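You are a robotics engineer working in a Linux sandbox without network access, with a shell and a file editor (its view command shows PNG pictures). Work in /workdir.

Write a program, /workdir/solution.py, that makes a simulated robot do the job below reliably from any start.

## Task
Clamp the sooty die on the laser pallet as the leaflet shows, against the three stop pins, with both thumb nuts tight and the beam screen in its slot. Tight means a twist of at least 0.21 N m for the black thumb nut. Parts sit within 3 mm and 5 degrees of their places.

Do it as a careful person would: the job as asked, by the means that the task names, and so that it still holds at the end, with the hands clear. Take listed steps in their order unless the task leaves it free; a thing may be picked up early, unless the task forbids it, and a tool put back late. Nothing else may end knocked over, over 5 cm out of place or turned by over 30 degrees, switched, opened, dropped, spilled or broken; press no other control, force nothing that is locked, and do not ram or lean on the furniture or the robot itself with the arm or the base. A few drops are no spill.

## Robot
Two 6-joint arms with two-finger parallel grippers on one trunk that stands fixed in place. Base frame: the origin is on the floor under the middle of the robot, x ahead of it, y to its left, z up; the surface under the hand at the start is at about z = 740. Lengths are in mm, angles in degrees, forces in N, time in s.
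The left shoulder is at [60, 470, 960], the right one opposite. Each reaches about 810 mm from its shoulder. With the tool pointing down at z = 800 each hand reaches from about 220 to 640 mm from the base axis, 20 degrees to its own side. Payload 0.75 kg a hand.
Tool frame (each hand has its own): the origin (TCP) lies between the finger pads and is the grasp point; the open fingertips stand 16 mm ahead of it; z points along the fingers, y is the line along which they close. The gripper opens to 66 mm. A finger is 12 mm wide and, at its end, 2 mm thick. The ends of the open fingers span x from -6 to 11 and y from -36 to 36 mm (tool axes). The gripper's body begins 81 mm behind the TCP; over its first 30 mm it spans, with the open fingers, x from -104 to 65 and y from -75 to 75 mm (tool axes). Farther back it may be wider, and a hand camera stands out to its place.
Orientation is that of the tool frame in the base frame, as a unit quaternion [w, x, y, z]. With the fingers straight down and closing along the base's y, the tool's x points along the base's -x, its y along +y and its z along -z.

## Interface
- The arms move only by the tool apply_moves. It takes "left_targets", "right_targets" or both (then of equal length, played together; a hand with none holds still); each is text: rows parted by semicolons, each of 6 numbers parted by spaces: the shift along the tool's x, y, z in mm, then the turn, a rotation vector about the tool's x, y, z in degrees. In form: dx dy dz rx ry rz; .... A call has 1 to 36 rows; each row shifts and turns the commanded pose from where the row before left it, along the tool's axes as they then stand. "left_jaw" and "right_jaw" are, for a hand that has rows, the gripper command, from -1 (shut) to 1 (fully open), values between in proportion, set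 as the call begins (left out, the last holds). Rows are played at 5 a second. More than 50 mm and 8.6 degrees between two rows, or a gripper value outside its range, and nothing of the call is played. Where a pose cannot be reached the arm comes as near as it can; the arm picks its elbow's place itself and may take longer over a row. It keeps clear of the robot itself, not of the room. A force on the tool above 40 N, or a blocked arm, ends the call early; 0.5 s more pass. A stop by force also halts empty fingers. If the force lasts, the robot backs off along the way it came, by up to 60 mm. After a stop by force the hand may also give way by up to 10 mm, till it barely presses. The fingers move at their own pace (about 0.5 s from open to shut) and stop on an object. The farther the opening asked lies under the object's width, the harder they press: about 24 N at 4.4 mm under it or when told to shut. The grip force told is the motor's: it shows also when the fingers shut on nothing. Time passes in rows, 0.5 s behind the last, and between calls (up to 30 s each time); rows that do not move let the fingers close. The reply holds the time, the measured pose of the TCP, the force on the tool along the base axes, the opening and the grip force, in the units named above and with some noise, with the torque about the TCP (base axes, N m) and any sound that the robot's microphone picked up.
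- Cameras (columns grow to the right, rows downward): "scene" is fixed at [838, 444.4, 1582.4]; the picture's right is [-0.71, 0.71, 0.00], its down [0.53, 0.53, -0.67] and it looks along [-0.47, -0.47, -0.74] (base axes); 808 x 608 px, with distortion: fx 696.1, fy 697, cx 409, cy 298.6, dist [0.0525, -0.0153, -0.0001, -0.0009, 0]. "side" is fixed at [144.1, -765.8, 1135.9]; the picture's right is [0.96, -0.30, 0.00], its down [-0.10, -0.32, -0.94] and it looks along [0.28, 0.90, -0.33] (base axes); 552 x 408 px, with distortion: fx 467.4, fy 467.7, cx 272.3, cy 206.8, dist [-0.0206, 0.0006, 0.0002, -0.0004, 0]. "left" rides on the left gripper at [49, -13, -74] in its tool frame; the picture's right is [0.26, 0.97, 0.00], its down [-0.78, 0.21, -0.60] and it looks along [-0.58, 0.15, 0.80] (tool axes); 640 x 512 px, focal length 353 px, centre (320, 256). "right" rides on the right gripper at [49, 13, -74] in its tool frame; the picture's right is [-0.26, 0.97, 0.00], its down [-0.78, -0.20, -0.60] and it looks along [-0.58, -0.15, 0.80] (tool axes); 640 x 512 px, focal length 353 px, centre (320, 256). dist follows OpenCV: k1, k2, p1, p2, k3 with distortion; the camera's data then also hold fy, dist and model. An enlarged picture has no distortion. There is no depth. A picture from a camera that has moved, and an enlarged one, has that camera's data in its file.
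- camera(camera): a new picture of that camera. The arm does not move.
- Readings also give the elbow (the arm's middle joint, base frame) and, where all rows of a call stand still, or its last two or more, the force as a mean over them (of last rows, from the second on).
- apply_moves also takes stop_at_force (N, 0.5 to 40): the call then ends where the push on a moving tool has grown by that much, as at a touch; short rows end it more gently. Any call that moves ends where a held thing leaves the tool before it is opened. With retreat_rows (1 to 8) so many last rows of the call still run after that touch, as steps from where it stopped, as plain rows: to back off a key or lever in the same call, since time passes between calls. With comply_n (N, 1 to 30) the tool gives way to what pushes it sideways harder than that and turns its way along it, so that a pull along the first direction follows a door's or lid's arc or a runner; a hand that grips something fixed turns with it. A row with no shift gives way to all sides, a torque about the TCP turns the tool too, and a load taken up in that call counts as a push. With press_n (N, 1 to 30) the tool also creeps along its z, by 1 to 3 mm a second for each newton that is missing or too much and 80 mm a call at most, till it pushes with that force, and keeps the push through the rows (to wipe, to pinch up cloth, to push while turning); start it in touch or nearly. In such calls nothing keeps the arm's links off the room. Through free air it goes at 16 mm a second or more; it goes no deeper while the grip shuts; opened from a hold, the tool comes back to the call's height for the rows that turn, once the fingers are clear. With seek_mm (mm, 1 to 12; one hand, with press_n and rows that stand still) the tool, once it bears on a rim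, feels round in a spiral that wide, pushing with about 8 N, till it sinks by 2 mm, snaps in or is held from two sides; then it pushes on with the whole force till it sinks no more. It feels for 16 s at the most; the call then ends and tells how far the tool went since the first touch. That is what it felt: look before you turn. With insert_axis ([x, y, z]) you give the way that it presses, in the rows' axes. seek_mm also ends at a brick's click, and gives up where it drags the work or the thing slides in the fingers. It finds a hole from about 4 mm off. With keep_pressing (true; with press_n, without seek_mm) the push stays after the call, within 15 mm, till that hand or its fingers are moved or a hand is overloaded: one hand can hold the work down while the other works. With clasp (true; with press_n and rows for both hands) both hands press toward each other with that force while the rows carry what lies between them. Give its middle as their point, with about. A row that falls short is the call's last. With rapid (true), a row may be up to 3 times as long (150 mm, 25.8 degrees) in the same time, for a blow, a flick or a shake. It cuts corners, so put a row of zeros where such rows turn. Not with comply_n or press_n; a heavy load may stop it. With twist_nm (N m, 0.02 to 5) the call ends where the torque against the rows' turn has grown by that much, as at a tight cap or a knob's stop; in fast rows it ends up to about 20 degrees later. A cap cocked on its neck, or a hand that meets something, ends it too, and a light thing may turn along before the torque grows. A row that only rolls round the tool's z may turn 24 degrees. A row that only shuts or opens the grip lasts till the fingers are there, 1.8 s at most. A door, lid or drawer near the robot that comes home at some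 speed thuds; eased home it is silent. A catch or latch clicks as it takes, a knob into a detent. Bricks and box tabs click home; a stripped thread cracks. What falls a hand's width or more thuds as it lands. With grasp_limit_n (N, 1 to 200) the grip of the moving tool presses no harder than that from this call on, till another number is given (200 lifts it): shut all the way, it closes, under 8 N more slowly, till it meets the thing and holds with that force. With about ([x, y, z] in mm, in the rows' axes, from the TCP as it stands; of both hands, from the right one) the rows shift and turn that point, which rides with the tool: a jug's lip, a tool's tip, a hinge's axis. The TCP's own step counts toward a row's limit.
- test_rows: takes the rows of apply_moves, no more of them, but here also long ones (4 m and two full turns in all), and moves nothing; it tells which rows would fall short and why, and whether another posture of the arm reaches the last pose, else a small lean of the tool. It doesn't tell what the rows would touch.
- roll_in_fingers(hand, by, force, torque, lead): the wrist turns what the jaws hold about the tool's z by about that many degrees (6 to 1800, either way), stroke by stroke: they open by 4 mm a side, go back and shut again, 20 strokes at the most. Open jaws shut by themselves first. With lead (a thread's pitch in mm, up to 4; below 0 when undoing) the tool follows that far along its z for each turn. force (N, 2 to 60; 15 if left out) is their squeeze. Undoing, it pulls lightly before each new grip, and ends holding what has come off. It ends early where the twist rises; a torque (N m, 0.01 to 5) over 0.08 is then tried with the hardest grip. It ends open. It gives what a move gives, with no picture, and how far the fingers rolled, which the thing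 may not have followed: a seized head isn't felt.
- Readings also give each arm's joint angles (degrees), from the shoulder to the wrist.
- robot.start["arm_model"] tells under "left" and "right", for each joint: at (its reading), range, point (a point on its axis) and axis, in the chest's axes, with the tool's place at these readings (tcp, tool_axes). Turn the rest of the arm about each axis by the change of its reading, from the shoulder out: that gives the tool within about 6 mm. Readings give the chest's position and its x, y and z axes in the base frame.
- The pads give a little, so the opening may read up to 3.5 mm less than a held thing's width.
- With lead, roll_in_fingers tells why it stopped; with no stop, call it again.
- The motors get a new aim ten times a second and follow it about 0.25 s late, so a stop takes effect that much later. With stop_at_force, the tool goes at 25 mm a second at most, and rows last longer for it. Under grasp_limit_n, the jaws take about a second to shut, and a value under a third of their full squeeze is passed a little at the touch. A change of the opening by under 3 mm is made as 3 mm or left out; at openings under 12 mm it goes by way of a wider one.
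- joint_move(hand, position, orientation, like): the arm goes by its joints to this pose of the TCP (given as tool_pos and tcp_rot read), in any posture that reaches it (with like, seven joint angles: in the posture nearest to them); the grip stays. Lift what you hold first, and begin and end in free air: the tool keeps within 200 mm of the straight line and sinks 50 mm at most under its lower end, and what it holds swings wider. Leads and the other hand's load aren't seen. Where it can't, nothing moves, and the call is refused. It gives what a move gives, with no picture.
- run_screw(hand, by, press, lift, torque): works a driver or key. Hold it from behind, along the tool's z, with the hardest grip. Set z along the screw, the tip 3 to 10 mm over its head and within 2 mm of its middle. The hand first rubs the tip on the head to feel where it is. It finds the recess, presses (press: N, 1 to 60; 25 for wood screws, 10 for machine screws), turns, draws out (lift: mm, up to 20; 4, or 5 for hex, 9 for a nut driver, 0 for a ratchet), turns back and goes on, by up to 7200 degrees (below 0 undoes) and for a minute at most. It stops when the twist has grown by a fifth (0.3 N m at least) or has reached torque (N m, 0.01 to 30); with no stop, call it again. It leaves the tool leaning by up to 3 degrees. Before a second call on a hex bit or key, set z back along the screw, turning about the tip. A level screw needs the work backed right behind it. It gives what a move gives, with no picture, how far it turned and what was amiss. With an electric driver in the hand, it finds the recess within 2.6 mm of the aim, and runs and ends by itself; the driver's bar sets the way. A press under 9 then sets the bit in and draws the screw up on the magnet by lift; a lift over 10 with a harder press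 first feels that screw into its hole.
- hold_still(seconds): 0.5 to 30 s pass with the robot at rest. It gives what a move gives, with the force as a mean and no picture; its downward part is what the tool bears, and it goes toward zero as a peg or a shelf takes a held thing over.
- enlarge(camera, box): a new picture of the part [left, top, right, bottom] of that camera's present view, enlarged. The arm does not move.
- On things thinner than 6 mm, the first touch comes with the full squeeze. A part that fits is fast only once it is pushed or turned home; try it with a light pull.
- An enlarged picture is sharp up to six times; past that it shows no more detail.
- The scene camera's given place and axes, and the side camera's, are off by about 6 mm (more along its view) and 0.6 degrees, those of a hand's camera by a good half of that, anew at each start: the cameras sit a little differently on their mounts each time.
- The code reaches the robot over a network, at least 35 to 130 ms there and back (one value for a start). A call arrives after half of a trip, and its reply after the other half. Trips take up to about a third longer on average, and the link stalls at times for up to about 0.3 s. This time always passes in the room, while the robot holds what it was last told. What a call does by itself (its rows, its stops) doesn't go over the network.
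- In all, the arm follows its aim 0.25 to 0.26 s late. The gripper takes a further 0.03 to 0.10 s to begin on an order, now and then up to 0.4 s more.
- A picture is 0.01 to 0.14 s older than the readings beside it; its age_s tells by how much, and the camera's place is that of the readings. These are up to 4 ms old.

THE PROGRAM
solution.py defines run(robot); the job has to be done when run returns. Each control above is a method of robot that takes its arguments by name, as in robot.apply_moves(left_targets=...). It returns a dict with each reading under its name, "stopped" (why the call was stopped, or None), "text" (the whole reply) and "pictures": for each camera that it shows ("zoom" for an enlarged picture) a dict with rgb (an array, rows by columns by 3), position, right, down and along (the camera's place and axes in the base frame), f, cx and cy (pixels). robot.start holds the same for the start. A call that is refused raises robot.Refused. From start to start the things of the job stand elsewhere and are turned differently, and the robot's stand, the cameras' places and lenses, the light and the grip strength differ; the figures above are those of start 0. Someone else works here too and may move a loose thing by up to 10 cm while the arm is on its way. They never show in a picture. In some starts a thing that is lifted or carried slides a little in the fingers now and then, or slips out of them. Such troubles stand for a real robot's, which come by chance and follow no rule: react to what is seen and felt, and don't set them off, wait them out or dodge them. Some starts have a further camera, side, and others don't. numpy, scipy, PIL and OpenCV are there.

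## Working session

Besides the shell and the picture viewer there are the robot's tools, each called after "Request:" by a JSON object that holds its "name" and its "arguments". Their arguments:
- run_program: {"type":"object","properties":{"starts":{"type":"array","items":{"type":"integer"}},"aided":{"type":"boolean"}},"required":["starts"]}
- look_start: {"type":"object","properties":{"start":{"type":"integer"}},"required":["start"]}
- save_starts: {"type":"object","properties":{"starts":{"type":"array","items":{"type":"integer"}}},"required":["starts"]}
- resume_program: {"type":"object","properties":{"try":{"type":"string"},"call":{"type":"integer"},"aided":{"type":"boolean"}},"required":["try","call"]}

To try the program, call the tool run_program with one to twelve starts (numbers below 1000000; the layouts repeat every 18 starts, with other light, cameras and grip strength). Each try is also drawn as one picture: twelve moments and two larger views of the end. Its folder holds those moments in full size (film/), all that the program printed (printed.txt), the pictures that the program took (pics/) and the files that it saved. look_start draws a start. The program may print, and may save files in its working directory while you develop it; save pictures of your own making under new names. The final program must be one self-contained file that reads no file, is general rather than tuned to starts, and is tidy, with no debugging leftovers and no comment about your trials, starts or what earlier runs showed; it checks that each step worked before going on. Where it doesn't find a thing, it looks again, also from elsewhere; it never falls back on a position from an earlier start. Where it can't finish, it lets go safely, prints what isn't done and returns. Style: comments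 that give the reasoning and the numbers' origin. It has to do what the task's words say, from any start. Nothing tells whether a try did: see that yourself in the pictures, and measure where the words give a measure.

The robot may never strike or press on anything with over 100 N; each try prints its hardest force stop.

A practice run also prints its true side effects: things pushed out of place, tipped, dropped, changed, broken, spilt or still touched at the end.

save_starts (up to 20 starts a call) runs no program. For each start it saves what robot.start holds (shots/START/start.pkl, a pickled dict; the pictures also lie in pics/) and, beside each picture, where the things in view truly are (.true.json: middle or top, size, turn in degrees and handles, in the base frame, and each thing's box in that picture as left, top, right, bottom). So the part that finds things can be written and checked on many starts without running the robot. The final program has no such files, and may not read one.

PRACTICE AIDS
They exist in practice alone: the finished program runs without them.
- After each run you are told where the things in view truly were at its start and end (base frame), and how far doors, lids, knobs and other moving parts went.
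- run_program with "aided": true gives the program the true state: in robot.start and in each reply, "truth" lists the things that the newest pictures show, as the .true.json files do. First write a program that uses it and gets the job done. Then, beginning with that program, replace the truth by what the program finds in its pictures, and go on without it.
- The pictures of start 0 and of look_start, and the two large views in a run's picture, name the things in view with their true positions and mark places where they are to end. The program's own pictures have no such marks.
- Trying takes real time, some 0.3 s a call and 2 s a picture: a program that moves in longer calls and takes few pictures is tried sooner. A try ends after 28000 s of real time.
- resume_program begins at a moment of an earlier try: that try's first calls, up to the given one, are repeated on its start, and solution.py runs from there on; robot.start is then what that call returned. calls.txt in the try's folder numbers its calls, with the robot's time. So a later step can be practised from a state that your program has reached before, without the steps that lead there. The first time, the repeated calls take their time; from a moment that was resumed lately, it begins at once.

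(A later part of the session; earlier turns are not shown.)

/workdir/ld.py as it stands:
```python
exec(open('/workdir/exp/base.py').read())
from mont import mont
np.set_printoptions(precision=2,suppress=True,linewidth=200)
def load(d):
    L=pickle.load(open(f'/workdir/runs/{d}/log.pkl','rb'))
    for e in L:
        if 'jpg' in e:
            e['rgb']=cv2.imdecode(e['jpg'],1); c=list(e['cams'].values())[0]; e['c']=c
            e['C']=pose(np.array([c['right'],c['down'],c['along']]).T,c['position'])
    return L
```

View /workdir/runs/014_start0/film.png

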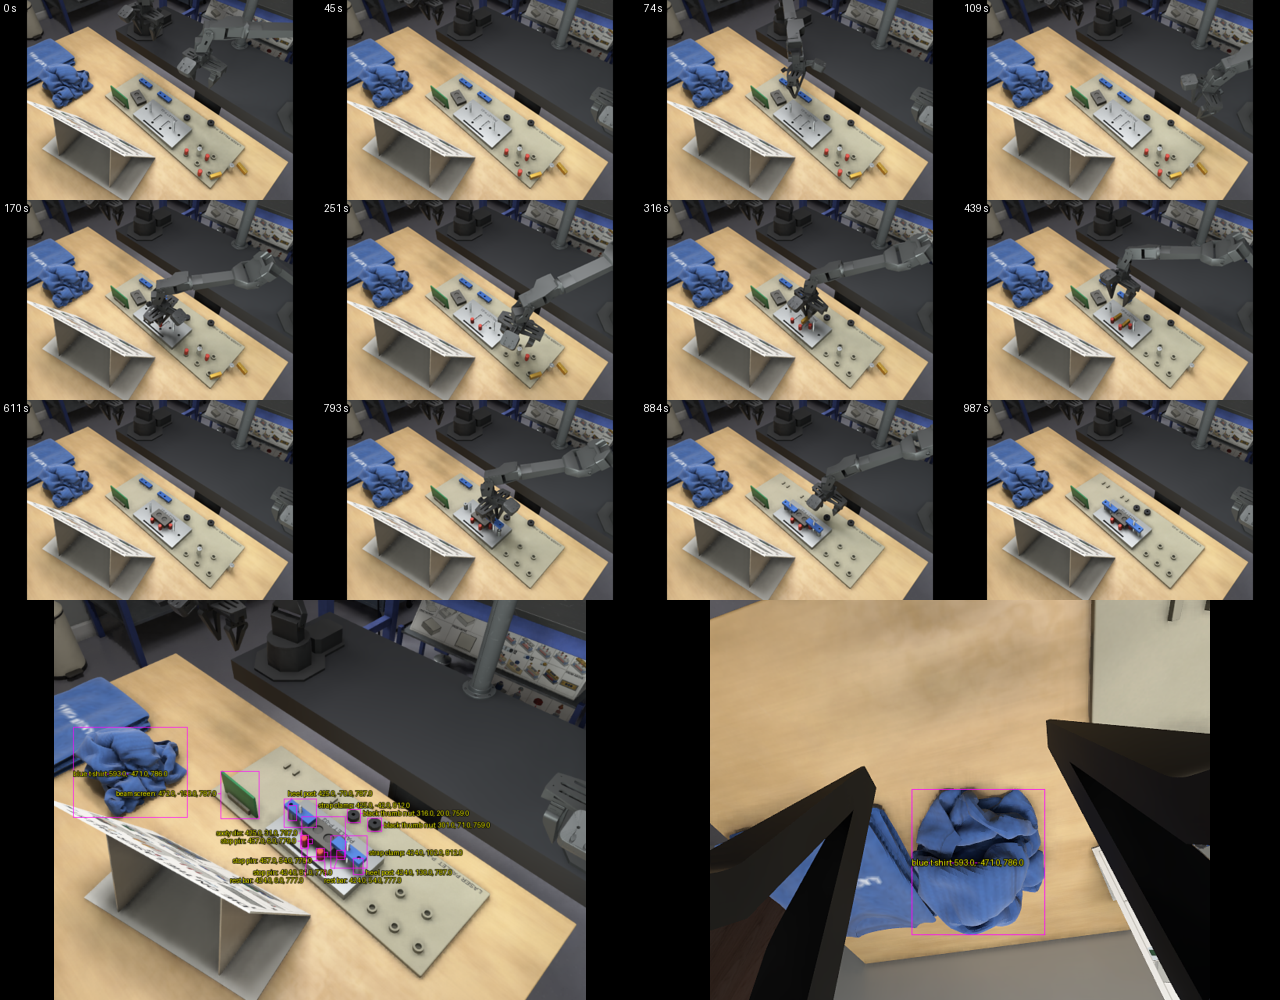

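```bash
cd /workdir; awk '$1>=533 && $1<=700' runs/014_start0/notes.txt | cut -c1-200; echo ....; awk '$1>=1430 && $1<=1512' runs/014_start0/notes.txt | grep -E "calib|measure|snap" | cut -c1-200
```

```text
  533   74 measure rest bar 0.87 168 [-0.28 -0.13  0.25 -0.29  1.88  0.97] [-0.28 23.87  5.75]
  533   74 snap 40 rest bar
  533   74 PLACED rest bar the rest bar at (0, 24) on the pallet [-0.28 -0.13  0.25 -0.29  1.88  0.97]
  533   75 MOVE left rest bar 0.72 the rest bar at (0, -24) on the pallet [-68.96 359.12 -21.62] [  7.06  19.6  131.    20.23  31.2   64.49] [  55.     54.07   55.36   -8.13   63.61 -122.84]
  540   75 calibrate left 0.97 123 [ 0.16  0.36 -0.21 -0.08  0.03 -0.12] [0.62 0.68 0.53 0.14 0.15 0.12]
  542   75 measure rest bar 0.97 143 [ 0.52  0.68 -1.86 -1.54 -1.22 -0.31] [-69.49 359.8  -23.48]
  542   75 snap 41 rest bar
  544   76 settle left [-0.87 -0.91 -0.83] 0.15 [-0.25 -0.08 -0.12  0.07  0.18 -0.17]
  548   76 measure rest bar 0.93 236 [-0.69 -0.03  0.17  0.18  1.56  0.27] [-69.64 359.12 -21.45]
  548   76 snap 42 rest bar
  548   76 settle left [ 0.61  0.7  -2.69] 0.61 [ 0.09 -0.6   0.21  0.02  0.27  0.73]
  549   76 settle left [ 0.78 -1.81  1.03] 0.43 [-0.38  0.27 -0.11 -0.01  0.33 -0.33]
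  551   76 settle left [-1.57 -0.74 -0.38] 0.33 [-0.02 -0.05 -0.12 -0.37 -0.13  0.34]
  553   76 settle left [-0.24 -0.31 -0.42] 0.22 [-0.02 -0.11  0.04 -0.1  -0.04  0.26]
  554   76 shut 11.30 [ 2.64  0.27 -0.4 ]
  571   76 calibrate left 0.88 179 [ 0.22 -0.44  0.64 -0.37 -0.05 -0.03] [0.59 0.58 0.45 0.12 0.13 0.11]
  573   77 measure rest bar 0.91 89 [ 0.83  0.12 -2.87 -2.35 -3.94 -0.9 ] [  1.3  -23.56  28.57]
  574   77 snap 43 rest bar
  580   77 calibrate left 0.92 209 [ 0.11 -0.41  0.54 -0.31 -0.02 -0.11] [0.34 0.34 0.33 0.11 0.12 0.09]
  582   78 measure rest bar 0.94 94 [ 0.13  0.07 -0.31 -0.16 -0.87 -0.1 ] [  0.85 -23.21  29.16]
  582   78 snap 44 rest bar
  584   78 settle left [ 0.42 -0.98  0.23] 0.13 [ 0.02 -0.14  0.32 -0.13 -0.09  0.09]
  586   78 settle left [-0.13  0.7  -0.96] 0.28 [ 0.03 -0.17  0.17 -0.05 -0.27  0.07]
  588   78 settle left [ 0.52 -0.22 -0.56] 0.04 [ 0.05 -0.17  0.22 -0.05 -0.05  0.07]
  590   78 settle left [-0.27  0.07 -0.96] 0.04 [-0.01 -0.05 -0.1  -0.02  0.13 -0.04]
  591   78 down 6.00 [ 0.31 -0.09  6.63] [-2.1  3.3  1.1]
  592   78 down 4.00 [0.22 0.31 3.84] [-2.7  3.   0.8]
  593   78 down 2.00 [-0.69  0.1  -0.06] [-6.1  6.4  1. ]
  595   78 down 0.00 [ 0.39 -0.41  0.12] [ 1.3 -2.4 -1.3]
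  597   78 down -2.00 [ 1.13 -0.27 -0.07] [-3.2  3.4  4.1]
  607   78 calibrate left 0.96 468 [ 0.02 -0.45 -0.38 -0.09 -0.12 -0.12] [0.29 0.29 0.29 0.1  0.11 0.08]
  608   78 measure rest bar 0.93 143 [-0.03  0.39 -3.03 -1.76  1.98  0.09] [  0.03 -24.39   2.47]
  608   78 snap 45 rest bar
  608   78 PLACED rest bar None [ 0.03 -0.39 -3.03  1.76 -1.98  0.09]
  608   79 MOVE left rest bar 1.22 the rest bar at (0, -24) on the pallet [  0.03 -24.39   2.47] [  55.11   54.19   55.13   -8.2    63.79 -122.67] [  55.08   53.82   55.25   -8.17   64.02 -122.84]
  613   79 calibrate left 0.93 646 [ 0.03 -0.41  0.06 -0.16 -0.01 -0.15] [0.46 0.47 0.33 0.1  0.1  0.09]
  615   79 measure rest bar 0.92 146 [ 0.11 -0.42  0.15 -1.81  2.9   0.42] [ -0.08 -23.97   2.61]
  615   79 snap 46 rest bar
  617   80 settle left [1.03 0.28 0.93] 0.24 [ 0.12  0.18 -0.18 -0.05  0.24  0.04]
  620   80 measure rest bar 0.72 122 [-0.31 -0.05  1.71  0.58 -0.1  -0.75] [  0.14 -23.96   4.34]
  620   80 snap 47 rest bar
  620   80 settle left [-0.76 -0.29 -2.34] 1.09 [-0.2  -0.67  0.86  0.28 -0.77 -1.18]
  623   80 settle left [-0.32  0.3  -1.35] 0.09 [ 0.02 -0.02 -0.22 -0.07  0.23  0.  ]
  624   80 settle left [-0.08  0.94  0.6 ] 0.22 [-0.    0.14 -0.17  0.14 -0.11  0.06]
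  626   80 shut 11.30 [ 0.72 -1.65  0.06]
  636   80 calibrate left 0.86 186 [ 0.03  0.1   0.65 -0.18 -0.01  0.13] [0.29 0.31 0.28 0.08 0.08 0.07]
  637   81 measure rest bar 0.84 110 [-0.1   0.27 -0.03 -1.5  -0.63 -0.81] [ -0.39 -23.9   28.03]
  637   81 snap 48 rest bar
  640   81 settle left [-0.9  0.3 -2.8] 0.26 [-0.07 -0.25 -0.06  0.04  0.09 -0.29]
  643   81 settle left [-0.79  1.06 -1.39] 0.35 [-0.04 -0.08 -0.11  0.09 -0.13 -0.26]
  645   81 settle left [ 0.33 -0.52 -0.32] 0.33 [ 0.05 -0.02 -0.04 -0.13  0.23  0.36]
  647   81 settle left [0.72 0.5  0.13] 0.28 [ 0.01 -0.07  0.15  0.22 -0.16 -0.25]
  651   81 settle left [ 0.77 -0.55  0.03] 0.25 [-0.03 -0.04  0.05  0.18  0.17 -0.06]
  653   81 settle left [-0.77  0.69 -0.92] 0.28 [ 0.01 -0.07 -0.02 -0.12 -0.17  0.11]
  657   81 down 6.00 [ 0.09 -0.38  6.59] [1.1 0.2 1.4]
  658   81 down 4.00 [-0.32  0.72  3.98] [-5.3  6.3  0.4]
  660   81 down 2.00 [-0.38  0.58  2.17] [-6.7 10.   0.3]
  661   81 down 0.00 [ 0.33 -0.1   0.69] [ 1.  -1.   1.5]
  663   81 down -2.00 [ 0.28 -0.08 -0.5 ] [ 1.3 -2.7  1.5]
  676   81 calibrate left 0.96 463 [-0.18 -0.21 -0.16 -0.02 -0.11 -0.14] [0.24 0.26 0.26 0.09 0.08 0.07]
  678   82 measure rest bar 0.89 144 [ 0.54  0.49 -2.46 -1.87  3.25  0.17] [ -0.54 -24.49   3.04]
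  678   82 snap 49 rest bar
  678   82 PLACED rest bar None [-0.54 -0.49 -2.46  1.87 -3.25  0.17]
  678   82 MOVE left rest bar 1.80 the rest bar at (0, -24) on the pallet [ -0.54 -24.49   3.04] [ 58.85  51.82  62.06 -23.59  57.    69.03] [ 57.36  51.18  61.92 -18.87  56.67  65.37]
  691   83 calibrate left 0.88 617 [-0.15 -0.22 -0.    0.08 -0.06 -0.02] [0.64 0.62 0.46 0.12 0.12 0.12]
  693   83 measure rest bar 0.96 139 [-4.31 -1.45 -1.75  1.53  1.67  0.72] [  3.86 -22.97   1.59]
  693   83 snap 50 rest bar
  693   83 TROUBLE the rest bar lies otherwise than thought
  693   83 MOVE right rest bar 2.12 the rest bar at (0, -24) on the pallet [  3.86 -22.97   1.59] [  57.05   55.83   52.7   -13.62   63.24 -118.23] [  55.89   57.57   47.57   -8.75   69.2  -121.2 ]
....
 1443  125 calibrate left 0.95 431 [-0.1  -0.02 -0.46  0.07  0.06  0.09] [0.64 0.66 0.42 0.11 0.11 0.1 ]
 1445  125 measure thumb nut 0.75 411 [-0.46 -0.08  0.89 -0.52  0.34  0.  ] [-99.54  59.94 -11.61]
 1445  125 snap 84 thumb nut
 1452  126 measure thumb nut 0.00 0 [ 0.  0.  0. -0.  0.  0.] [-99.54  59.94 -12.5 ]
 1452  126 snap 85 thumb nut
 1457  127 calibrate left 0.90 715 [-0.01  0.04  0.41  0.03  0.01  0.03] [0.55 0.53 0.45 0.11 0.11 0.1 ]
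 1457  127 snap 86 wide
 1470  129 calibrate left 0.91 767 [-0.03  0.54 -0.39  0.17 -0.08  0.04] [0.41 0.41 0.37 0.09 0.1  0.09]
 1470  129 snap 87 wide
 1476  131 snap 88 cand
 1482  133 calibrate left 0.88 836 [-0.79 -0.42  1.17 -0.09 -0.17 -0.11] [0.47 0.5  0.43 0.11 0.11 0.1 ]
 1485  133 measure thumb nut 0.65 356 [ 0.62 -0.24  0.71 -0.1   0.39 -0.  ] [-149.6   152.97  -11.79]
 1485  133 snap 89 thumb nut
 1493  136 measure thumb nut 0.72 403 [-0.05  0.05 -0.    0.03 -0.03 -0.  ] [-149.65  153.02  -12.5 ]
 1493  136 snap 90 thumb nut
 1503  136 calibrate left 1.00 35 [-0.    0.16 -0.06 -0.04 -0.   -0.01] [0.45 0.48 0.41 0.11 0.11 0.1 ]
 1508  137 calibrate left 1.00 34 [-0.    0.28 -0.1  -0.07 -0.03 -0.07] [0.45 0.48 0.41 0.11 0.11 0.1 ]
 1512  137 calibrate left 1.00 34 [ 0.    0.17 -0.06 -0.04 -0.03 -0.07] [0.45 0.48 0.41 0.11 0.11 0.1 ]
```

```bash
cd /workdir; grep -E "MOVE|PLACED|TROUBLE" runs/014_start5/notes.txt | cut -c1-200 | head -50; cat mont.py
```

```text
  212   48 MOVE left stop pin 0.00 the stop pin at (32, 24) on the pallet [-11.51 311.01  -1.  ] [ 12.84  23.92 114.64  -1.62  43.82  16.09] [42.43 50.89 60.54 -1.61 70.84 45.75]
  367   57 PLACED stop pin the stop pin at (32, 24) on the pallet [ 0.67  0.37  0.05  0.1  -0.28  0.  ]
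  368   57 MOVE left stop pin 0.08 the stop pin at (32, -24) on the pallet [ 55.95 167.62  -1.  ] [27.82 39.85 83.93 -1.63 58.58 31.11] [  46.75   56.78   48.91   -1.9    75.97 -149.84]
  449   61 PLACED stop pin the stop pin at (32, -24) on the pallet [-0.08  0.36  0.18 -0.21 -0.32  0.  ]
  450   62 MOVE left stop pin 0.00 the stop pin at (0, 50) on the pallet [  6.74 249.08  -1.  ] [ 20.81  28.39 106.05  -1.65  47.92  24.1 ] [ 42.68  40.94  79.97  -1.54  60.95 135.94]
  566   67 PLACED stop pin the stop pin at (0, 50) on the pallet [-0.21  0.36  0.34 -0.29 -0.06  0.  ]
  567   67 MOVE left rest bar 1.95 the rest bar at (0, 24) on the pallet [ 98.2  254.74 -21.62] [  11.79   45.31   78.01    8.47   63.01 -115.16] [ 49.09  39.59  83.19 -11.22  53.18  58.02]
  739   73 TROUBLE the rest bar at (0, 24) on the pallet does not go in
  740   74 MOVE left rest bar 3.20 the rest bar at (0, 24) on the pallet [ 0.85 24.92 28.42] [  44.45   45.97   65.94   -1.74   71.76 -132.66] [  44.58   48.04   66.67   -1.74   68.95 -132.67]
  873   78 TROUBLE the rest bar has slid in the fingers
  876   81 MOVE left rest bar 8.94 the rest bar at (-124, -10) on the pallet [-2.78 24.81 26.96] [  46.38   41.62   75.49   -6.68   60.57 -127.8 ] [56.28 41.64 83.99  7.5  63.25 54.21]
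  928   83 PLACED rest bar None [ 0.99 -0.27  0.69 -0.91  4.09 -0.24]
  928   83 MOVE left rest bar 2.03 the rest bar at (0, 24) on the pallet [-123.01  -10.27   -8.  ] [61.94 35.09 94.43 -7.83 49.22 69.12] [ 49.06  39.58  83.1  -11.04  53.32  57.82]
 1007   86 PLACED rest bar the rest bar at (0, 24) on the pallet [ 0.16  0.06  0.02 -0.27  1.64  0.47]
 1007   87 MOVE left rest bar 0.50 the rest bar at (0, -24) on the pallet [ 46.25 347.25 -21.62] [  5.7   32.92 103.18  -1.35  46.02  72.8 ] [48.23 53.86 55.34 -1.49 73.06 51.49]
 1187   93 PLACED rest bar the rest bar at (0, -24) on the pallet [ 0.63  0.32  0.02  0.11 -2.99  0.67]
 1190   96 MOVE right die 7.90 the die at (-40, -190) on the pallet [ -30.17 -228.51  -11.18] [ 42.11  37.03  92.37   6.02  49.84 -44.38] [ 46.36  39.88  86.65   6.03  52.66 -70.21]
 1258  100 PLACED die None [ 0.39 -0.43  0.99  0.   -0.08  0.05]
 1259  100 MOVE left die 2.35 the die at (0, 0) on the pallet [ -39.82 -189.45  -11.18] [60.86 60.44 51.22 -2.05 40.74  4.42] [ 38.64  37.96  88.46  34.99  42.44 -73.67]
 1302  102 TROUBLE the left arm was stopped: stopped in row 4 (left hand): the arm was blocked; the commanded pose is now the measured one
 1306  102 MOVE left die 3.75 the die at (0, 0) on the pallet [ -53.97 -168.94   -5.28] [60.98 60.19 47.9  -1.58 53.25  4.28] [ 38.66  38.02  88.33  35.09  42.64 -73.75]
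 1310  102 TROUBLE the left arm was stopped: stopped in row 5 (left hand): the arm was blocked; the commanded pose is now the measured one
 1313  103 MOVE left die 4.79 the die at (0, 0) on the pallet [ -64.84 -159.47   20.8 ] [61.4  60.44 40.96 -1.57 66.43  4.83] [ 38.66  38.02  88.33  35.09  42.64 -73.75]
 1316  103 TROUBLE the left arm was stopped: stopped in row 6 (left hand): the arm was blocked; the commanded pose is now the measured one
 1319  103 MOVE left die 4.09 the die at (0, 0) on the pallet [ -69.93 -139.22   42.53] [60.86 60.96 34.93 -1.49 78.92  5.43] [ 38.66  38.02  88.33  35.09  42.64 -73.75]
 1323  104 TROUBLE the left arm was stopped: stopped in row 8 (left hand): the force on the tool passed its limit at 40 N (the readings are from after the stop); the commanded pose is now the measured
 1326  104 MOVE left die 3.69 the die at (0, 0) on the pallet [ -43.89 -101.25   71.11] [55.93 62.04 27.16  1.2  91.58  0.42] [ 38.66  38.02  88.33  35.09  42.64 -73.75]
 1330  104 TROUBLE the left arm was stopped: stopped in row 8 (left hand): the force on the tool passed its limit at 40 N (the readings are from after the stop); the commanded pose is now the measured
 1333  105 MOVE left die 4.22 the die at (0, 0) on the pallet [-14.98 -55.14  83.72] [ 49.16  63.16  23.08   6.39 100.5   -9.35] [ 38.66  38.02  88.33  35.09  42.64 -73.75]
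 1337  105 TROUBLE the left arm was stopped: stopped in row 7 (left hand): the force on the tool passed its limit at 40 N (the readings are from after the stop); the commanded pose is now the measured
 1341  105 MOVE left die 5.53 the die at (0, 0) on the pallet [ -5.13 -27.92  89.09] [ 45.23  62.44  24.29  10.26 104.01 -14.98] [ 38.66  38.02  88.33  35.09  42.64 -73.75]
 1344  105 TROUBLE the left arm was stopped: stopped in row 8 (left hand): the force on the tool passed its limit at 40 N (the readings are from after the stop); the commanded pose is now the measured
 1349  106 MOVE left die 5.45 the die at (0, 0) on the pallet [  3.38 -11.2   93.28] [ 42.08  61.47  26.22  13.99 104.89 -19.71] [ 38.66  38.02  88.33  35.09  42.64 -73.75]
 1353  106 TROUBLE the left arm was stopped: stopped in row 8 (left hand): the force on the tool passed its limit at 40 N (the readings are from after the stop); the commanded pose is now the measured
 1356  106 MOVE left die 3.89 the die at (0, 0) on the pallet [ 9.8  -4.69 84.99] [ 39.87  59.69  31.94  17.34 100.85 -25.81] [ 38.66  38.02  88.33  35.09  42.64 -73.75]
 1368  108 TROUBLE the die is not seen in the fingers
 1377  108 MOVE left die 4.18 the die at (0, 0) on the pallet [-141.43  347.54  228.97] [  9.51 -23.48 122.76   0.19  80.45   9.82] [ 38.65  38.04  88.34  35.21  42.69 -73.9 ]
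 1594  114 TROUBLE the die at (0, 0) on the pallet does not go in
 1597  117 MOVE left die 9.79 the die at (-124, 180) on the pallet [-0.19  1.19 52.27] [34.52 34.31 96.01 55.42 41.97 85.16] [29.02 41.98 97.04 16.68 80.49 22.52]
 1701  121 TROUBLE the die at (-124, 180) on the pallet does not go in
 1702  122 MOVE left die 8.81 the die at (0, 0) on the pallet [-123.81  179.77    6.81] [ 29.41  37.33 100.11  16.11  78.56  22.72] [35.72 37.34 95.13 52.82 38.83 86.59]
 1766  124 TROUBLE the die is not seen in the fingers
 1769  127 MOVE left die 8.75 the die at (-124, 180) on the pallet [-2.04  0.84 48.26] [36.45 34.96 93.26 44.77 42.59 92.62] [ 29.89  39.01 100.92  15.73  74.75  22.93]
 1790  128 TROUBLE the die is not seen in the fingers
 1790  128 MOVE left die 8.06 the die at (0, 0) on the pallet [-125.28  180.24    0.71] [ 30.25  36.96 101.87  15.23  75.37  23.14] [36.19 37.68 93.84 48.94 39.74 89.45]
 1806  130 TROUBLE the die is not seen in the fingers
 1809  133 MOVE left die 9.89 the die at (-124, 180) on the pallet [-1.63  2.47 46.72] [36.11 35.3  93.01 44.88 43.29 91.46] [ 29.89  39.01 100.93  15.72  74.75  22.92]
 1826  134 TROUBLE the die is not seen in the fingers
 1828  136 MOVE left die 8.50 the die at (-124, 260) on the pallet [-126.26  180.54    2.41] [ 30.21  36.57 102.17  15.32  75.4   23.26] [ 46.49  31.39 118.37 -29.24  62.74 -19.79]
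 1844  137 TROUBLE the die is not seen in the fingers
import cv2,glob,numpy as np,sys
def mont(files,out='pics/m.png',cols=3,w=600,h=None):
    ims=[]
    for x in files:
        im=cv2.imread(x) if isinstance(x,str) else x
        hh=h or int(w*0.8); k=min(w/im.shape[1],hh/im.shape[0])
        im=cv2.resize(im,None,fx=k,fy=k,interpolation=cv2.INTER_AREA)[:hh,:w]
        c=np.zeros((hh,w,3),np.uint8); c[:im.shape[0],:im.shape[1]]=im
        if isinstance(x,str): cv2.putText(c,x.split('/')[-1][:-4],(4,16),0,0.55,(0,255,255),1)
        ims.append(c)
    while len(ims)%cols: ims.append(ims[0]*0)
    cv2.imwrite(out,np.vstack([np.hstack(ims[i:i+cols]) for i in range(0,len(ims),cols)]))
if __name__=='__main__': mont(sys.argv[3:],cols=int(sys.argv[1]),w=int(sys.argv[2]))
```

View /workdir/runs/014_start5/film.png

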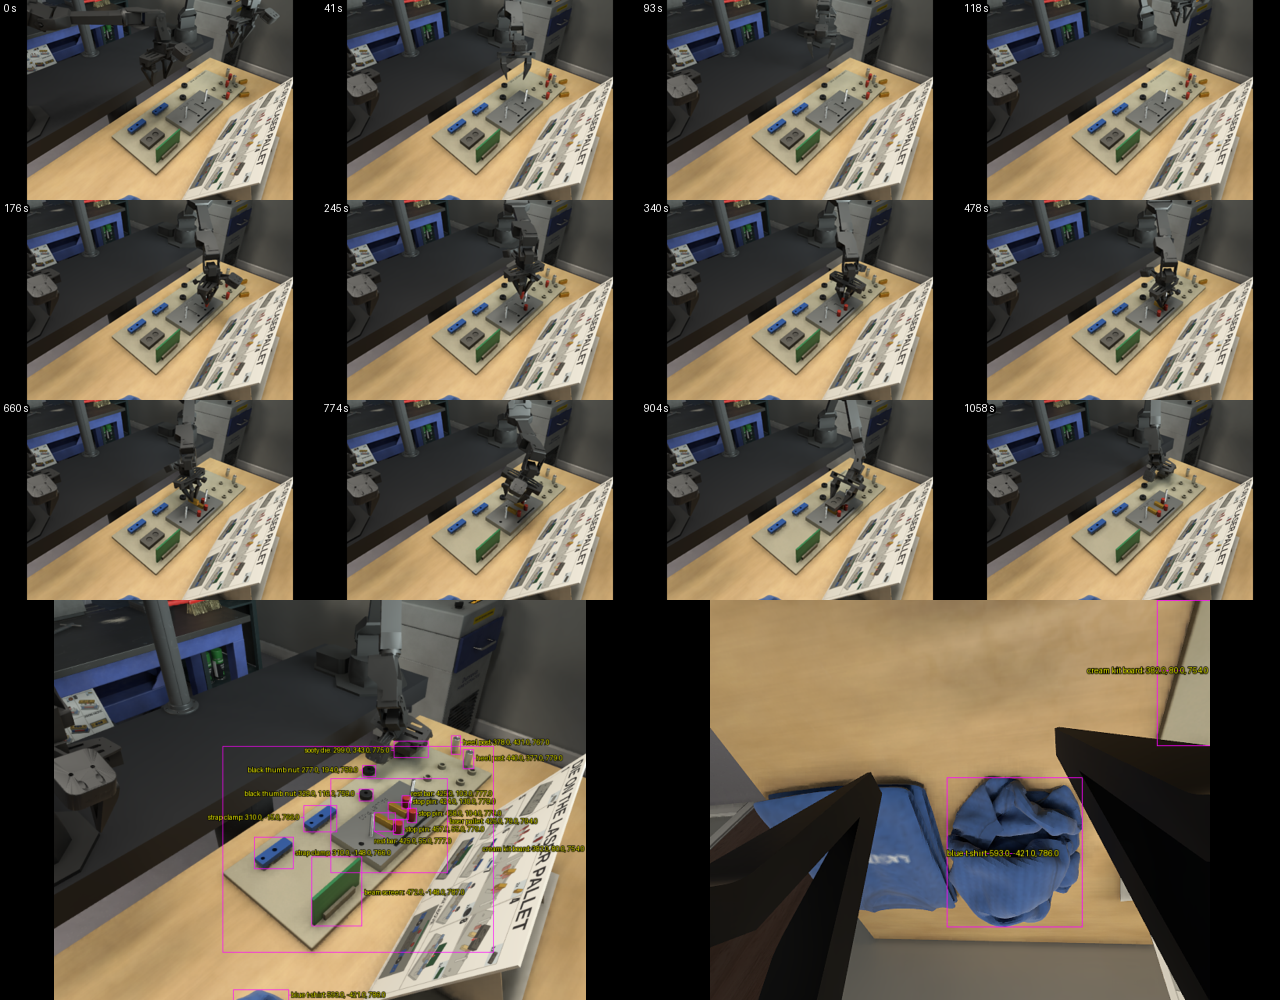

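```bash
cd /workdir; awk '$1>=1259 && $1<=1430' runs/014_start5/notes.txt | cut -c1-200; grep -n "blocked" runs/014_start5/calls.txt | head -3 | cut -c1-600
```

```text
 1259  100 MOVE left die 2.35 the die at (0, 0) on the pallet [ -39.82 -189.45  -11.18] [60.86 60.44 51.22 -2.05 40.74  4.42] [ 38.64  37.96  88.46  34.99  42.44 -73.67]
 1279  100 calibrate left 1.00 244 [-0.26 -0.37 -0.73 -0.06  0.05  0.03] [0.66 0.66 0.51 0.11 0.11 0.11]
 1282  101 measure die 0.99 402 [ 1.12  0.26  0.53 -0.02  0.09 -0.07] [ -40.61 -188.62  -10.65]
 1282  101 snap 70 die
 1285  101 settle left [0.46 0.12 0.99] 0.24 [-0.03 -0.02  0.28  0.33 -0.36 -0.21]
 1289  102 measure die 0.75 357 [-0.76  0.08  0.3   0.13 -0.18  0.03] [ -40.31 -189.31  -10.88]
 1289  102 snap 71 die
 1289  102 settle left [ 1.41 -2.92  2.54] 0.57 [-0.06 -0.31  0.99  0.18 -0.24  0.17]
 1292  102 settle left [ 0.39 -1.15  3.65] 0.60 [-0.05  0.43 -0.32  0.14  0.42  0.12]
 1293  102 settle left [ 0.1  -0.76  3.31] 0.39 [-0.08  0.35 -0.14  0.31  0.07 -0.53]
 1294  102 settle left [-0.48 -0.73  0.13] 0.42 [ 0.03 -0.12  0.29 -0.52 -0.2   0.71]
 1297  102 shut 47.90 [ 1.48 -3.33  0.94]
 1302  102 TROUBLE the left arm was stopped: stopped in row 4 (left hand): the arm was blocked; the commanded pose is now the measured one
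 1306  102 MOVE left die 3.75 the die at (0, 0) on the pallet [ -53.97 -168.94   -5.28] [60.98 60.19 47.9  -1.58 53.25  4.28] [ 38.66  38.02  88.33  35.09  42.64 -73.75]
 1310  102 TROUBLE the left arm was stopped: stopped in row 5 (left hand): the arm was blocked; the commanded pose is now the measured one
 1313  103 MOVE left die 4.79 the die at (0, 0) on the pallet [ -64.84 -159.47   20.8 ] [61.4  60.44 40.96 -1.57 66.43  4.83] [ 38.66  38.02  88.33  35.09  42.64 -73.75]
 1316  103 TROUBLE the left arm was stopped: stopped in row 6 (left hand): the arm was blocked; the commanded pose is now the measured one
 1319  103 MOVE left die 4.09 the die at (0, 0) on the pallet [ -69.93 -139.22   42.53] [60.86 60.96 34.93 -1.49 78.92  5.43] [ 38.66  38.02  88.33  35.09  42.64 -73.75]
 1323  104 TROUBLE the left arm was stopped: stopped in row 8 (left hand): the force on the tool passed its limit at 40 N (the readings are from after the stop); the commanded pose is now the measured
 1326  104 MOVE left die 3.69 the die at (0, 0) on the pallet [ -43.89 -101.25   71.11] [55.93 62.04 27.16  1.2  91.58  0.42] [ 38.66  38.02  88.33  35.09  42.64 -73.75]
 1330  104 TROUBLE the left arm was stopped: stopped in row 8 (left hand): the force on the tool passed its limit at 40 N (the readings are from after the stop); the commanded pose is now the measured
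 1333  105 MOVE left die 4.22 the die at (0, 0) on the pallet [-14.98 -55.14  83.72] [ 49.16  63.16  23.08   6.39 100.5   -9.35] [ 38.66  38.02  88.33  35.09  42.64 -73.75]
 1337  105 TROUBLE the left arm was stopped: stopped in row 7 (left hand): the force on the tool passed its limit at 40 N (the readings are from after the stop); the commanded pose is now the measured
 1341  105 MOVE left die 5.53 the die at (0, 0) on the pallet [ -5.13 -27.92  89.09] [ 45.23  62.44  24.29  10.26 104.01 -14.98] [ 38.66  38.02  88.33  35.09  42.64 -73.75]
 1344  105 TROUBLE the left arm was stopped: stopped in row 8 (left hand): the force on the tool passed its limit at 40 N (the readings are from after the stop); the commanded pose is now the measured
 1349  106 MOVE left die 5.45 the die at (0, 0) on the pallet [  3.38 -11.2   93.28] [ 42.08  61.47  26.22  13.99 104.89 -19.71] [ 38.66  38.02  88.33  35.09  42.64 -73.75]
 1353  106 TROUBLE the left arm was stopped: stopped in row 8 (left hand): the force on the tool passed its limit at 40 N (the readings are from after the stop); the commanded pose is now the measured
 1356  106 MOVE left die 3.89 the die at (0, 0) on the pallet [ 9.8  -4.69 84.99] [ 39.87  59.69  31.94  17.34 100.85 -25.81] [ 38.66  38.02  88.33  35.09  42.64 -73.75]
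 1364  106 calibrate left 1.00 110 [-0.19 -0.9  -0.28 -0.58  0.62  0.06] [0.54 0.56 0.45 0.12 0.12 0.12]
 1365  107 measure die 0.19 95 [ 1.64  2.15 -1.15 -2.26 -3.83 -1.57] [  6.05 -11.3   69.44]
 1365  107 snap 72 die
 1368  108 measure die 0.25 120 [ 11.79   0.01 -11.48   0.6  -35.93   0.27] [  4.03 -21.85  59.37]
 1368  108 snap 73 die
 1368  108 TROUBLE the die is not seen in the fingers
 1377  108 MOVE left die 4.18 the die at (0, 0) on the pallet [-141.43  347.54  228.97] [  9.51 -23.48 122.76   0.19  80.45   9.82] [ 38.65  38.04  88.34  35.21  42.69 -73.9 ]
 1386  108 calibrate left 0.79 122 [-1.75  0.56  0.75  0.01  0.34 -0.52] [0.47 0.28 0.34 0.11 0.11 0.1 ]
 1388  109 measure die 0.22 111 [-0.72 -0.68  0.01 -1.72 -2.33 -5.98] [ 1.84 -0.69 54.99]
 1388  109 snap 74 die
 1391  110 measure die 0.66 331 [  0.87  -0.41  -0.21   0.68 -70.52   0.5 ] [ 2.11 -2.38 54.78]
 1391  110 snap 75 die
 1406  111 calibrate left 0.91 403 [-0.15  0.07 -0.09  0.14  0.04  0.03] [0.63 0.54 0.47 0.12 0.14 0.12]
 1408  111 measure die 0.90 469 [-0.09 -0.1   0.43 -0.79 -0.31  0.08] [-0.23  1.34 44.93]
 1408  111 snap 76 die
 1410  111 settle left [ 0.14 -0.34 -1.91] 0.37 [-0.13 -0.24  0.17  0.34  0.22 -0.11]
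 1412  111 settle left [-1.86  0.   -2.34] 0.35 [-0.11 -0.2  -0.09  0.05 -0.04  0.04]
 1414  111 settle left [ 0.55 -0.8  -0.25] 0.16 [-0.02 -0.16  0.19 -0.15 -0.01  0.2 ]
 1416  111 settle left [-1.35  0.72 -2.35] 0.35 [-0.01 -0.19 -0.1   0.11 -0.07 -0.01]
 1419  111 settle left [-0.14 -0.12 -1.39] 0.25 [ 0.01 -0.26  0.22  0.19 -0.18 -0.09]
 1420  111 down 12.00 [-2.79 -0.95 11.56] [ 3.8 -2.6 -5.1]
 1422  111 down 10.00 [-2.53 -0.98  9.33] [-6.   3.9 -2.1]
 1423  111 down 8.00 [-2.38 -0.95  6.26] [-5.7  4.7 -2.8]
 1425  111 down 6.00 [-1.78 -1.15  5.86] [-6.   4.1 -3. ]
 1425  111 settle left [-1.78 -1.15  3.36] 0.36 [-0.23  0.48 -0.05  0.63 -0.21 -1.21]
 1428  111 settle left [-0.94 -0.89  0.73] 0.20 [-0.1   0.06  0.03  0.05 -0.14 -0.04]
 1430  111 settle left [1.37 0.42 0.53] 0.56 [ 0.08  0.05  0.02 -0.02  0.16 -0.47]
```

```bash
cd /workdir; awk '$1>=567 && $1<=745' runs/014_start5/notes.txt | cut -c1-170; head -3 runs/014_start5/calls.txt | cut -c1-400
```

```text
  567   67 MOVE left rest bar 1.95 the rest bar at (0, 24) on the pallet [ 98.2  254.74 -21.62] [  11.79   45.31   78.01    8.47   63.01 -115.16] [ 49.09  39.59  83.19 -1
  582   68 calibrate left 0.86 1137 [-0.04 -0.22  1.15 -0.14 -0.19 -0.01] [0.67 0.66 0.51 0.14 0.15 0.11]
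  584   68 measure rest bar 0.88 181 [-0.87  1.58 -0.52 -0.05 -1.43 -0.35] [ 96.41 254.93 -22.14]
  584   68 snap 38 rest bar
  586   69 settle left [-1.05 -0.25 -1.72] 0.34 [-0.05 -0.23  0.04  0.   -0.15 -0.08]
  590   69 measure rest bar 0.91 188 [-0.29 -0.06 -0.75 -0.04 -0.88 -0.05] [ 96.29 254.66 -22.37]
  590   69 snap 39 rest bar
  590   69 settle left [ 0.62 -2.02 -2.04] 0.28 [-0.22 -0.22 -0.01 -0.04  0.54 -0.19]
  591   69 settle left [ 0.95 -0.04  0.91] 0.15 [-0.01 -0.06  0.34  0.1  -0.28  0.03]
  592   69 shut 11.30 [ 4.36 -0.86 -0.35]
  608   69 calibrate left 0.75 267 [ 0.12 -0.14  0.35 -0.29 -0.23 -0.13] [0.57 0.56 0.44 0.11 0.11 0.11]
  609   70 measure rest bar 0.94 106 [-1.45  0.65  1.67  0.86  1.   -0.04] [-1.02 24.46 24.71]
  609   70 snap 40 rest bar
  612   70 settle left [-0.92 -0.38 -0.53] 0.22 [-0.12  0.01 -0.14  0.08  0.13  0.03]
  614   70 settle left [-0.19  0.03 -0.41] 0.17 [-0.01  0.03 -0.16  0.    0.21 -0.17]
  615   70 down 6.00 [ 0.63 -1.38  8.08] [-2.9  2.9  1.1]
  616   70 down 4.00 [ 0.78 -0.63  6.04] [-1.8  2.2  3.3]
  618   70 down 2.00 [ 1.19 -1.08  5.81] [ 0.9 -0.4  8.4]
  621   70 down 0.00 [ 1.29 -1.08  5.81] [-4.3  5.6  9. ]
  625   70 calibrate left 0.71 259 [-0.33 -0.6   0.45  0.05 -0.2  -0.14] [0.2  0.22 0.21 0.09 0.1  0.07]
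  627   70 measure rest bar 0.91 113 [ 0.06 -0.04  0.02 -0.32 -0.2  -0.27] [ 1.37 25.56 27.93]
  627   70 snap 41 rest bar
  629   70 settle left [-0.65  0.35 -0.47] 0.30 [ 0.01  0.03 -0.15 -0.1   0.06 -0.23]
  631   70 settle left [ 0.63 -0.9   0.61] 0.27 [ 0.06  0.02  0.09 -0.19  0.13  0.23]
  634   70 settle left [-1.67  2.21 -0.78] 0.48 [-0.02  0.09 -0.3   0.1  -0.28 -0.12]
  636   70 settle left [ 0.62 -1.17  0.65] 0.36 [-0.05  0.06 -0.02  0.09  0.3  -0.17]
  637   70 settle left [-0.24  0.32  0.51] 0.20 [-0.06  0.02  0.07  0.15 -0.26 -0.17]
  639   70 down 6.00 [-0.45 -0.04  6.21] [ 1.5 -1.5  2.4]
  640   70 down 4.00 [ 0.05 -1.14  5.41] [-5.8  7.   0. ]
  643   70 down 2.00 [-0.15 -1.24  4.91] [-0.6 -1.9  5.5]
  644   70 down 0.00 [-0.23 -1.18  3.74] [-1.8 -0.9  5.9]
  647   70 down -2.00 [-0.98 -1.79  1.82] [-6.1  4.5  6.8]
  649   70 down -4.00 [-0.88 -1.89  1.82] [-6.4  5.4  9.7]
  654   70 calibrate left 0.76 263 [ 0.57  0.28 -0.17 -0.11 -0.08 -0.02] [0.17 0.19 0.18 0.08 0.09 0.06]
  656   71 measure rest bar 0.94 106 [ 0.07  0.11  1.69  0.27 -4.55  0.43] [ 2.39 22.49 27.27]
  656   71 snap 42 rest bar
  663   71 calibrate left 0.77 278 [ 0.1  -0.12  0.16 -0.17 -0.2  -0.04] [0.29 0.3  0.29 0.09 0.1  0.08]
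  665   72 measure rest bar 0.92 104 [ 0.05 -0.   -0.17  0.02  0.09 -0.  ] [ 2.02 22.54 27.49]
  665   72 snap 43 rest bar
  668   72 settle left [ 0.04 -1.26  0.69] 0.34 [-0.03  0.08 -0.01 -0.17  0.2   0.24]
  670   72 settle left [0.12 0.54 0.82] 0.30 [-0.05  0.12 -0.07  0.28 -0.08 -0.01]
  672   72 settle left [-0.32 -1.08  0.74] 0.19 [-0.04  0.04  0.1  -0.19 -0.04  0.02]
  674   72 settle left [ 0.06 -0.21  0.46] 0.18 [-0.05  0.1  -0.12  0.12  0.16 -0.17]
  676   72 down 6.00 [ 0.71 -1.    6.09] [-4.7  5.7  0.2]
  677   72 down 4.00 [ 0.91 -0.8   5.59] [ 0.7 -1.8  6. ]
  679   72 down 2.00 [ 0.44 -0.66  4.12] [ 1.  -1.6  4.8]
  681   72 down 0.00 [ 0.7  -1.01  3.96] [-4.   4.8  4. ]
  683   72 down -2.00 [ 0.85 -1.26  2.12] [-8.1  6.9  5.4]
  685   72 down -4.00 [ 1.17 -1.44  2.01] [ 1.2 -1.7 15.1]
  689   72 calibrate left 0.73 262 [ 0.24 -0.01  0.05 -0.13 -0.13 -0.04] [0.14 0.16 0.16 0.08 0.09 0.05]
  691   72 measure rest bar 0.88 99 [ 0.23  0.05  1.86  0.54 -5.01  0.07] [ 1.52 22.75 28.66]
  691   72 snap 44 rest bar
  709   73 calibrate left 0.94 383 [ 0.19 -0.33  0.05 -0.   -0.23 -0.01] [0.5  0.52 0.43 0.12 0.12 0.11]
  711   73 measure rest bar 0.86 108 [-0.16  0.14  0.38 -0.37  0.33  0.44] [-1.67 21.48 27.87]
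  711   73 snap 45 rest bar
  714   73 settle left [ 0.04 -1.21  1.1 ] 0.43 [-0.14  0.24 -0.22  0.11  0.36 -0.03]
  716   73 settle left [-1.09  0.01  0.73] 0.24 [-0.09  0.08 -0.01  0.02 -0.25  0.06]
  718   73 settle left [ 0.19 -1.35  0.92] 0.31 [-0.1   0.12 -0.02  0.02  0.21 -0.18]
  720   73 settle left [-1.14  0.38  0.21] 0.16 [-0.09  0.16 -0.27  0.1   0.01 -0.21]
  722   73 settle left [0.23 0.85 1.72] 0.33 [ 0.07  0.09  0.17  0.03 -0.44  0.33]
  724   73 settle left [-0.52  1.69 -1.19] 0.17 [ 0.05  0.13 -0.51  0.11  0.28 -0.08]
  727   73 down 6.00 [0.29 0.26 7.02] [-5.8  6.7  4.2]
  728   73 down 4.00 [1.7  0.92 5.36] [ 2.2 -0.6  2.8]
  731   73 down 2.00 [1.64 0.59 2.69] [-5.2  8.5  3.1]
  733   73 down 0.00 [1.75 0.73 2.48] [ 2.2 -1.8 10.7]
  735   73 down -2.00 [1.86 0.66 2.4 ] [ 1.6  0.4 14.4]
  737   73 down -4.00 [2.28 0.72 2.21] [ 0.7  0.9 15.2]
  739   73 TROUBLE the rest bar at (0, 24) on the pallet does not go in
  740   74 MOVE left rest bar 3.20 the rest bar at (0, 24) on the pallet [ 0.85 24.92 28.42] [  44.45   45.97   65.94   -1.74   71.76 -132.66] [  44.58   48.04   66.67   
1 3.5 s apply_moves
2 4.3 s joint_move
3 7.9 s apply_moves
```

```bash
cd /workdir; python mont.py 4 420 runs/014_start0/s0{38,39,40,43,45,46,47,50}_*.jpg runs/014_start5/s0{39,40,42,44}_*.jpg
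```

```text
(no output)
```

View /workdir/pics/m.png

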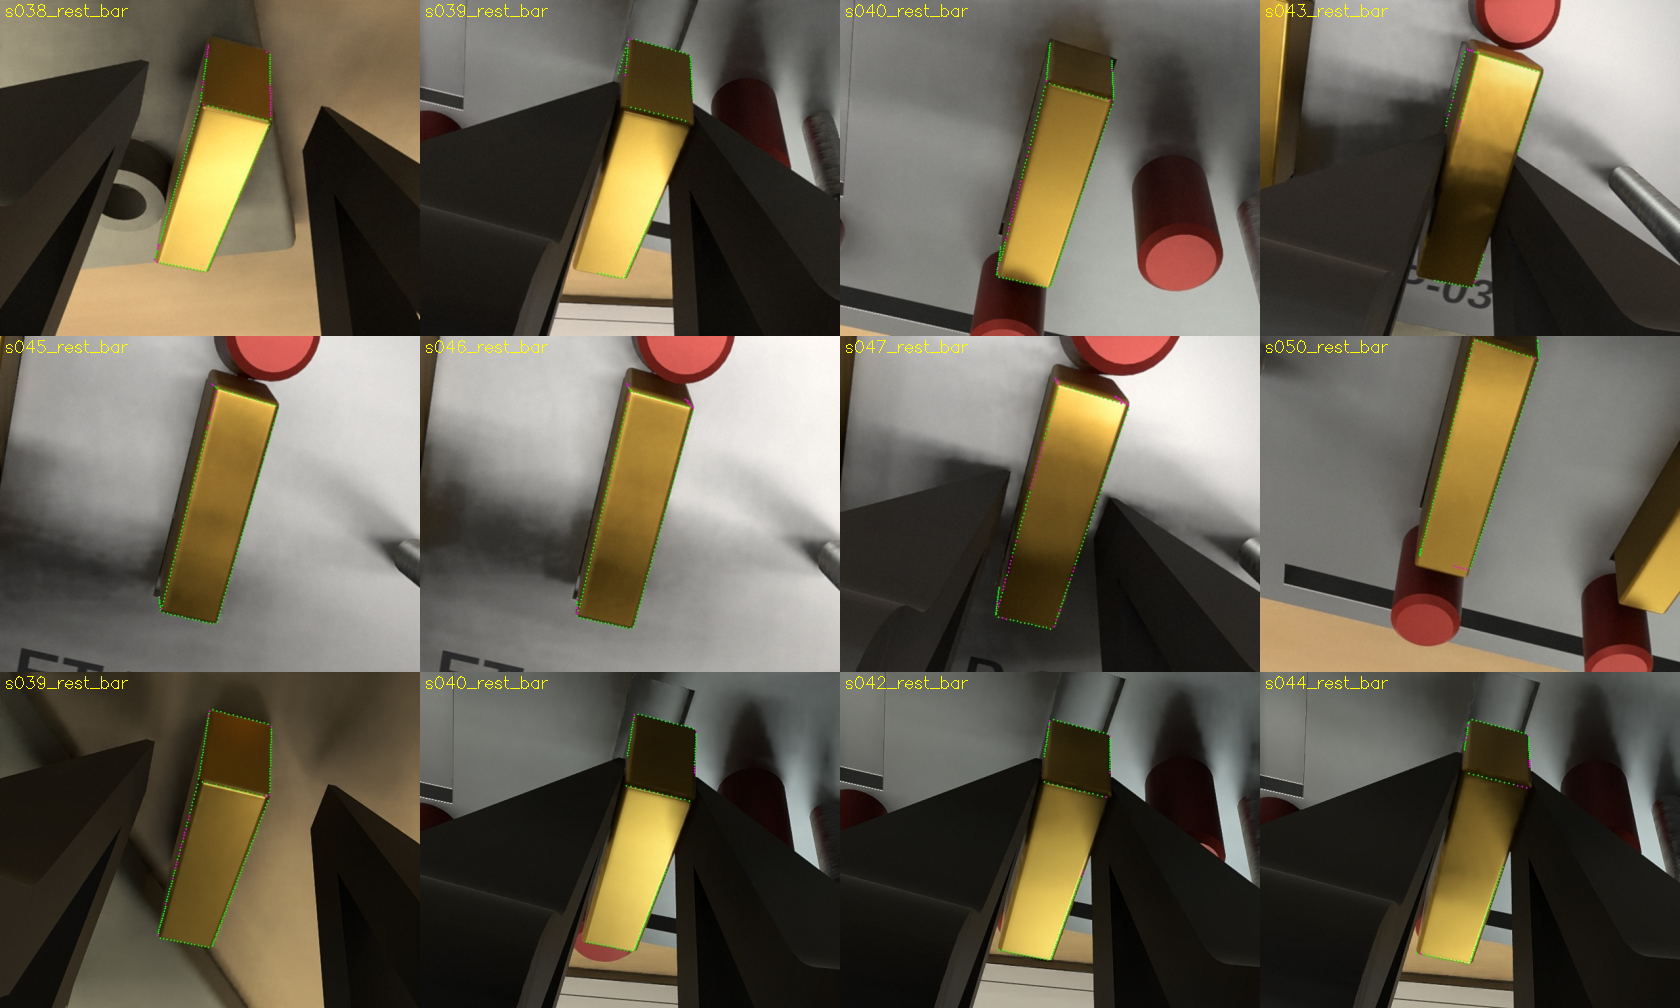

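```bash
cd /workdir; ls exp; ls runs; ls runs/00[1-5]* | head -60; cat dv.py
```

```text
base.py
common.py
e1.py
e2.py
e3.py
e4.py
e5.py
e5b.py
e6.py
e6b.py
e7.py
e7b.py
e8.py
002_start10
003_start0
004_start0
004_start13
004_start5
005_start0
005_start11
005_start12
005_start13
005_start7
005_start8
006_start0
006_start5
007_start5
008_start0
008_start3
009_start0
010_start3
011_start0
012_start0
013_start11
013_start12
013_start13
013_start15
013_start16
013_start17
013_start18
013_start2
013_start23
013_start4
013_start7
013_start8
014_start0
014_start5
runs/002_start10:
calls.txt
film
film.png
pics
printed.txt
solution.py

runs/003_start0:
calls.txt
film
film.png
pics
printed.txt
solution.py

runs/004_start0:
calls.txt
film
film.png
log.pkl
pics
printed.txt
solution.py

runs/004_start13:
calls.txt
film
film.png
log.pkl
pics
printed.txt
solution.py

runs/004_start5:
calls.txt
film
film.png
log.pkl
pics
printed.txt
solution.py

runs/005_start0:
calls.txt
film
film.png
pics
printed.txt
solution.py

runs/005_start11:
calls.txt
film
film.png
log.pkl
pics
printed.txt
solution.py

exec(open('/workdir/ld.py').read())
import glob,os
_rowf=row
for f in sorted(glob.glob('/workdir/src/*.py')): exec(open(f).read())
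from scipy.spatial import cKDTree
exec(open('/workdir/dv2.py').read())
```

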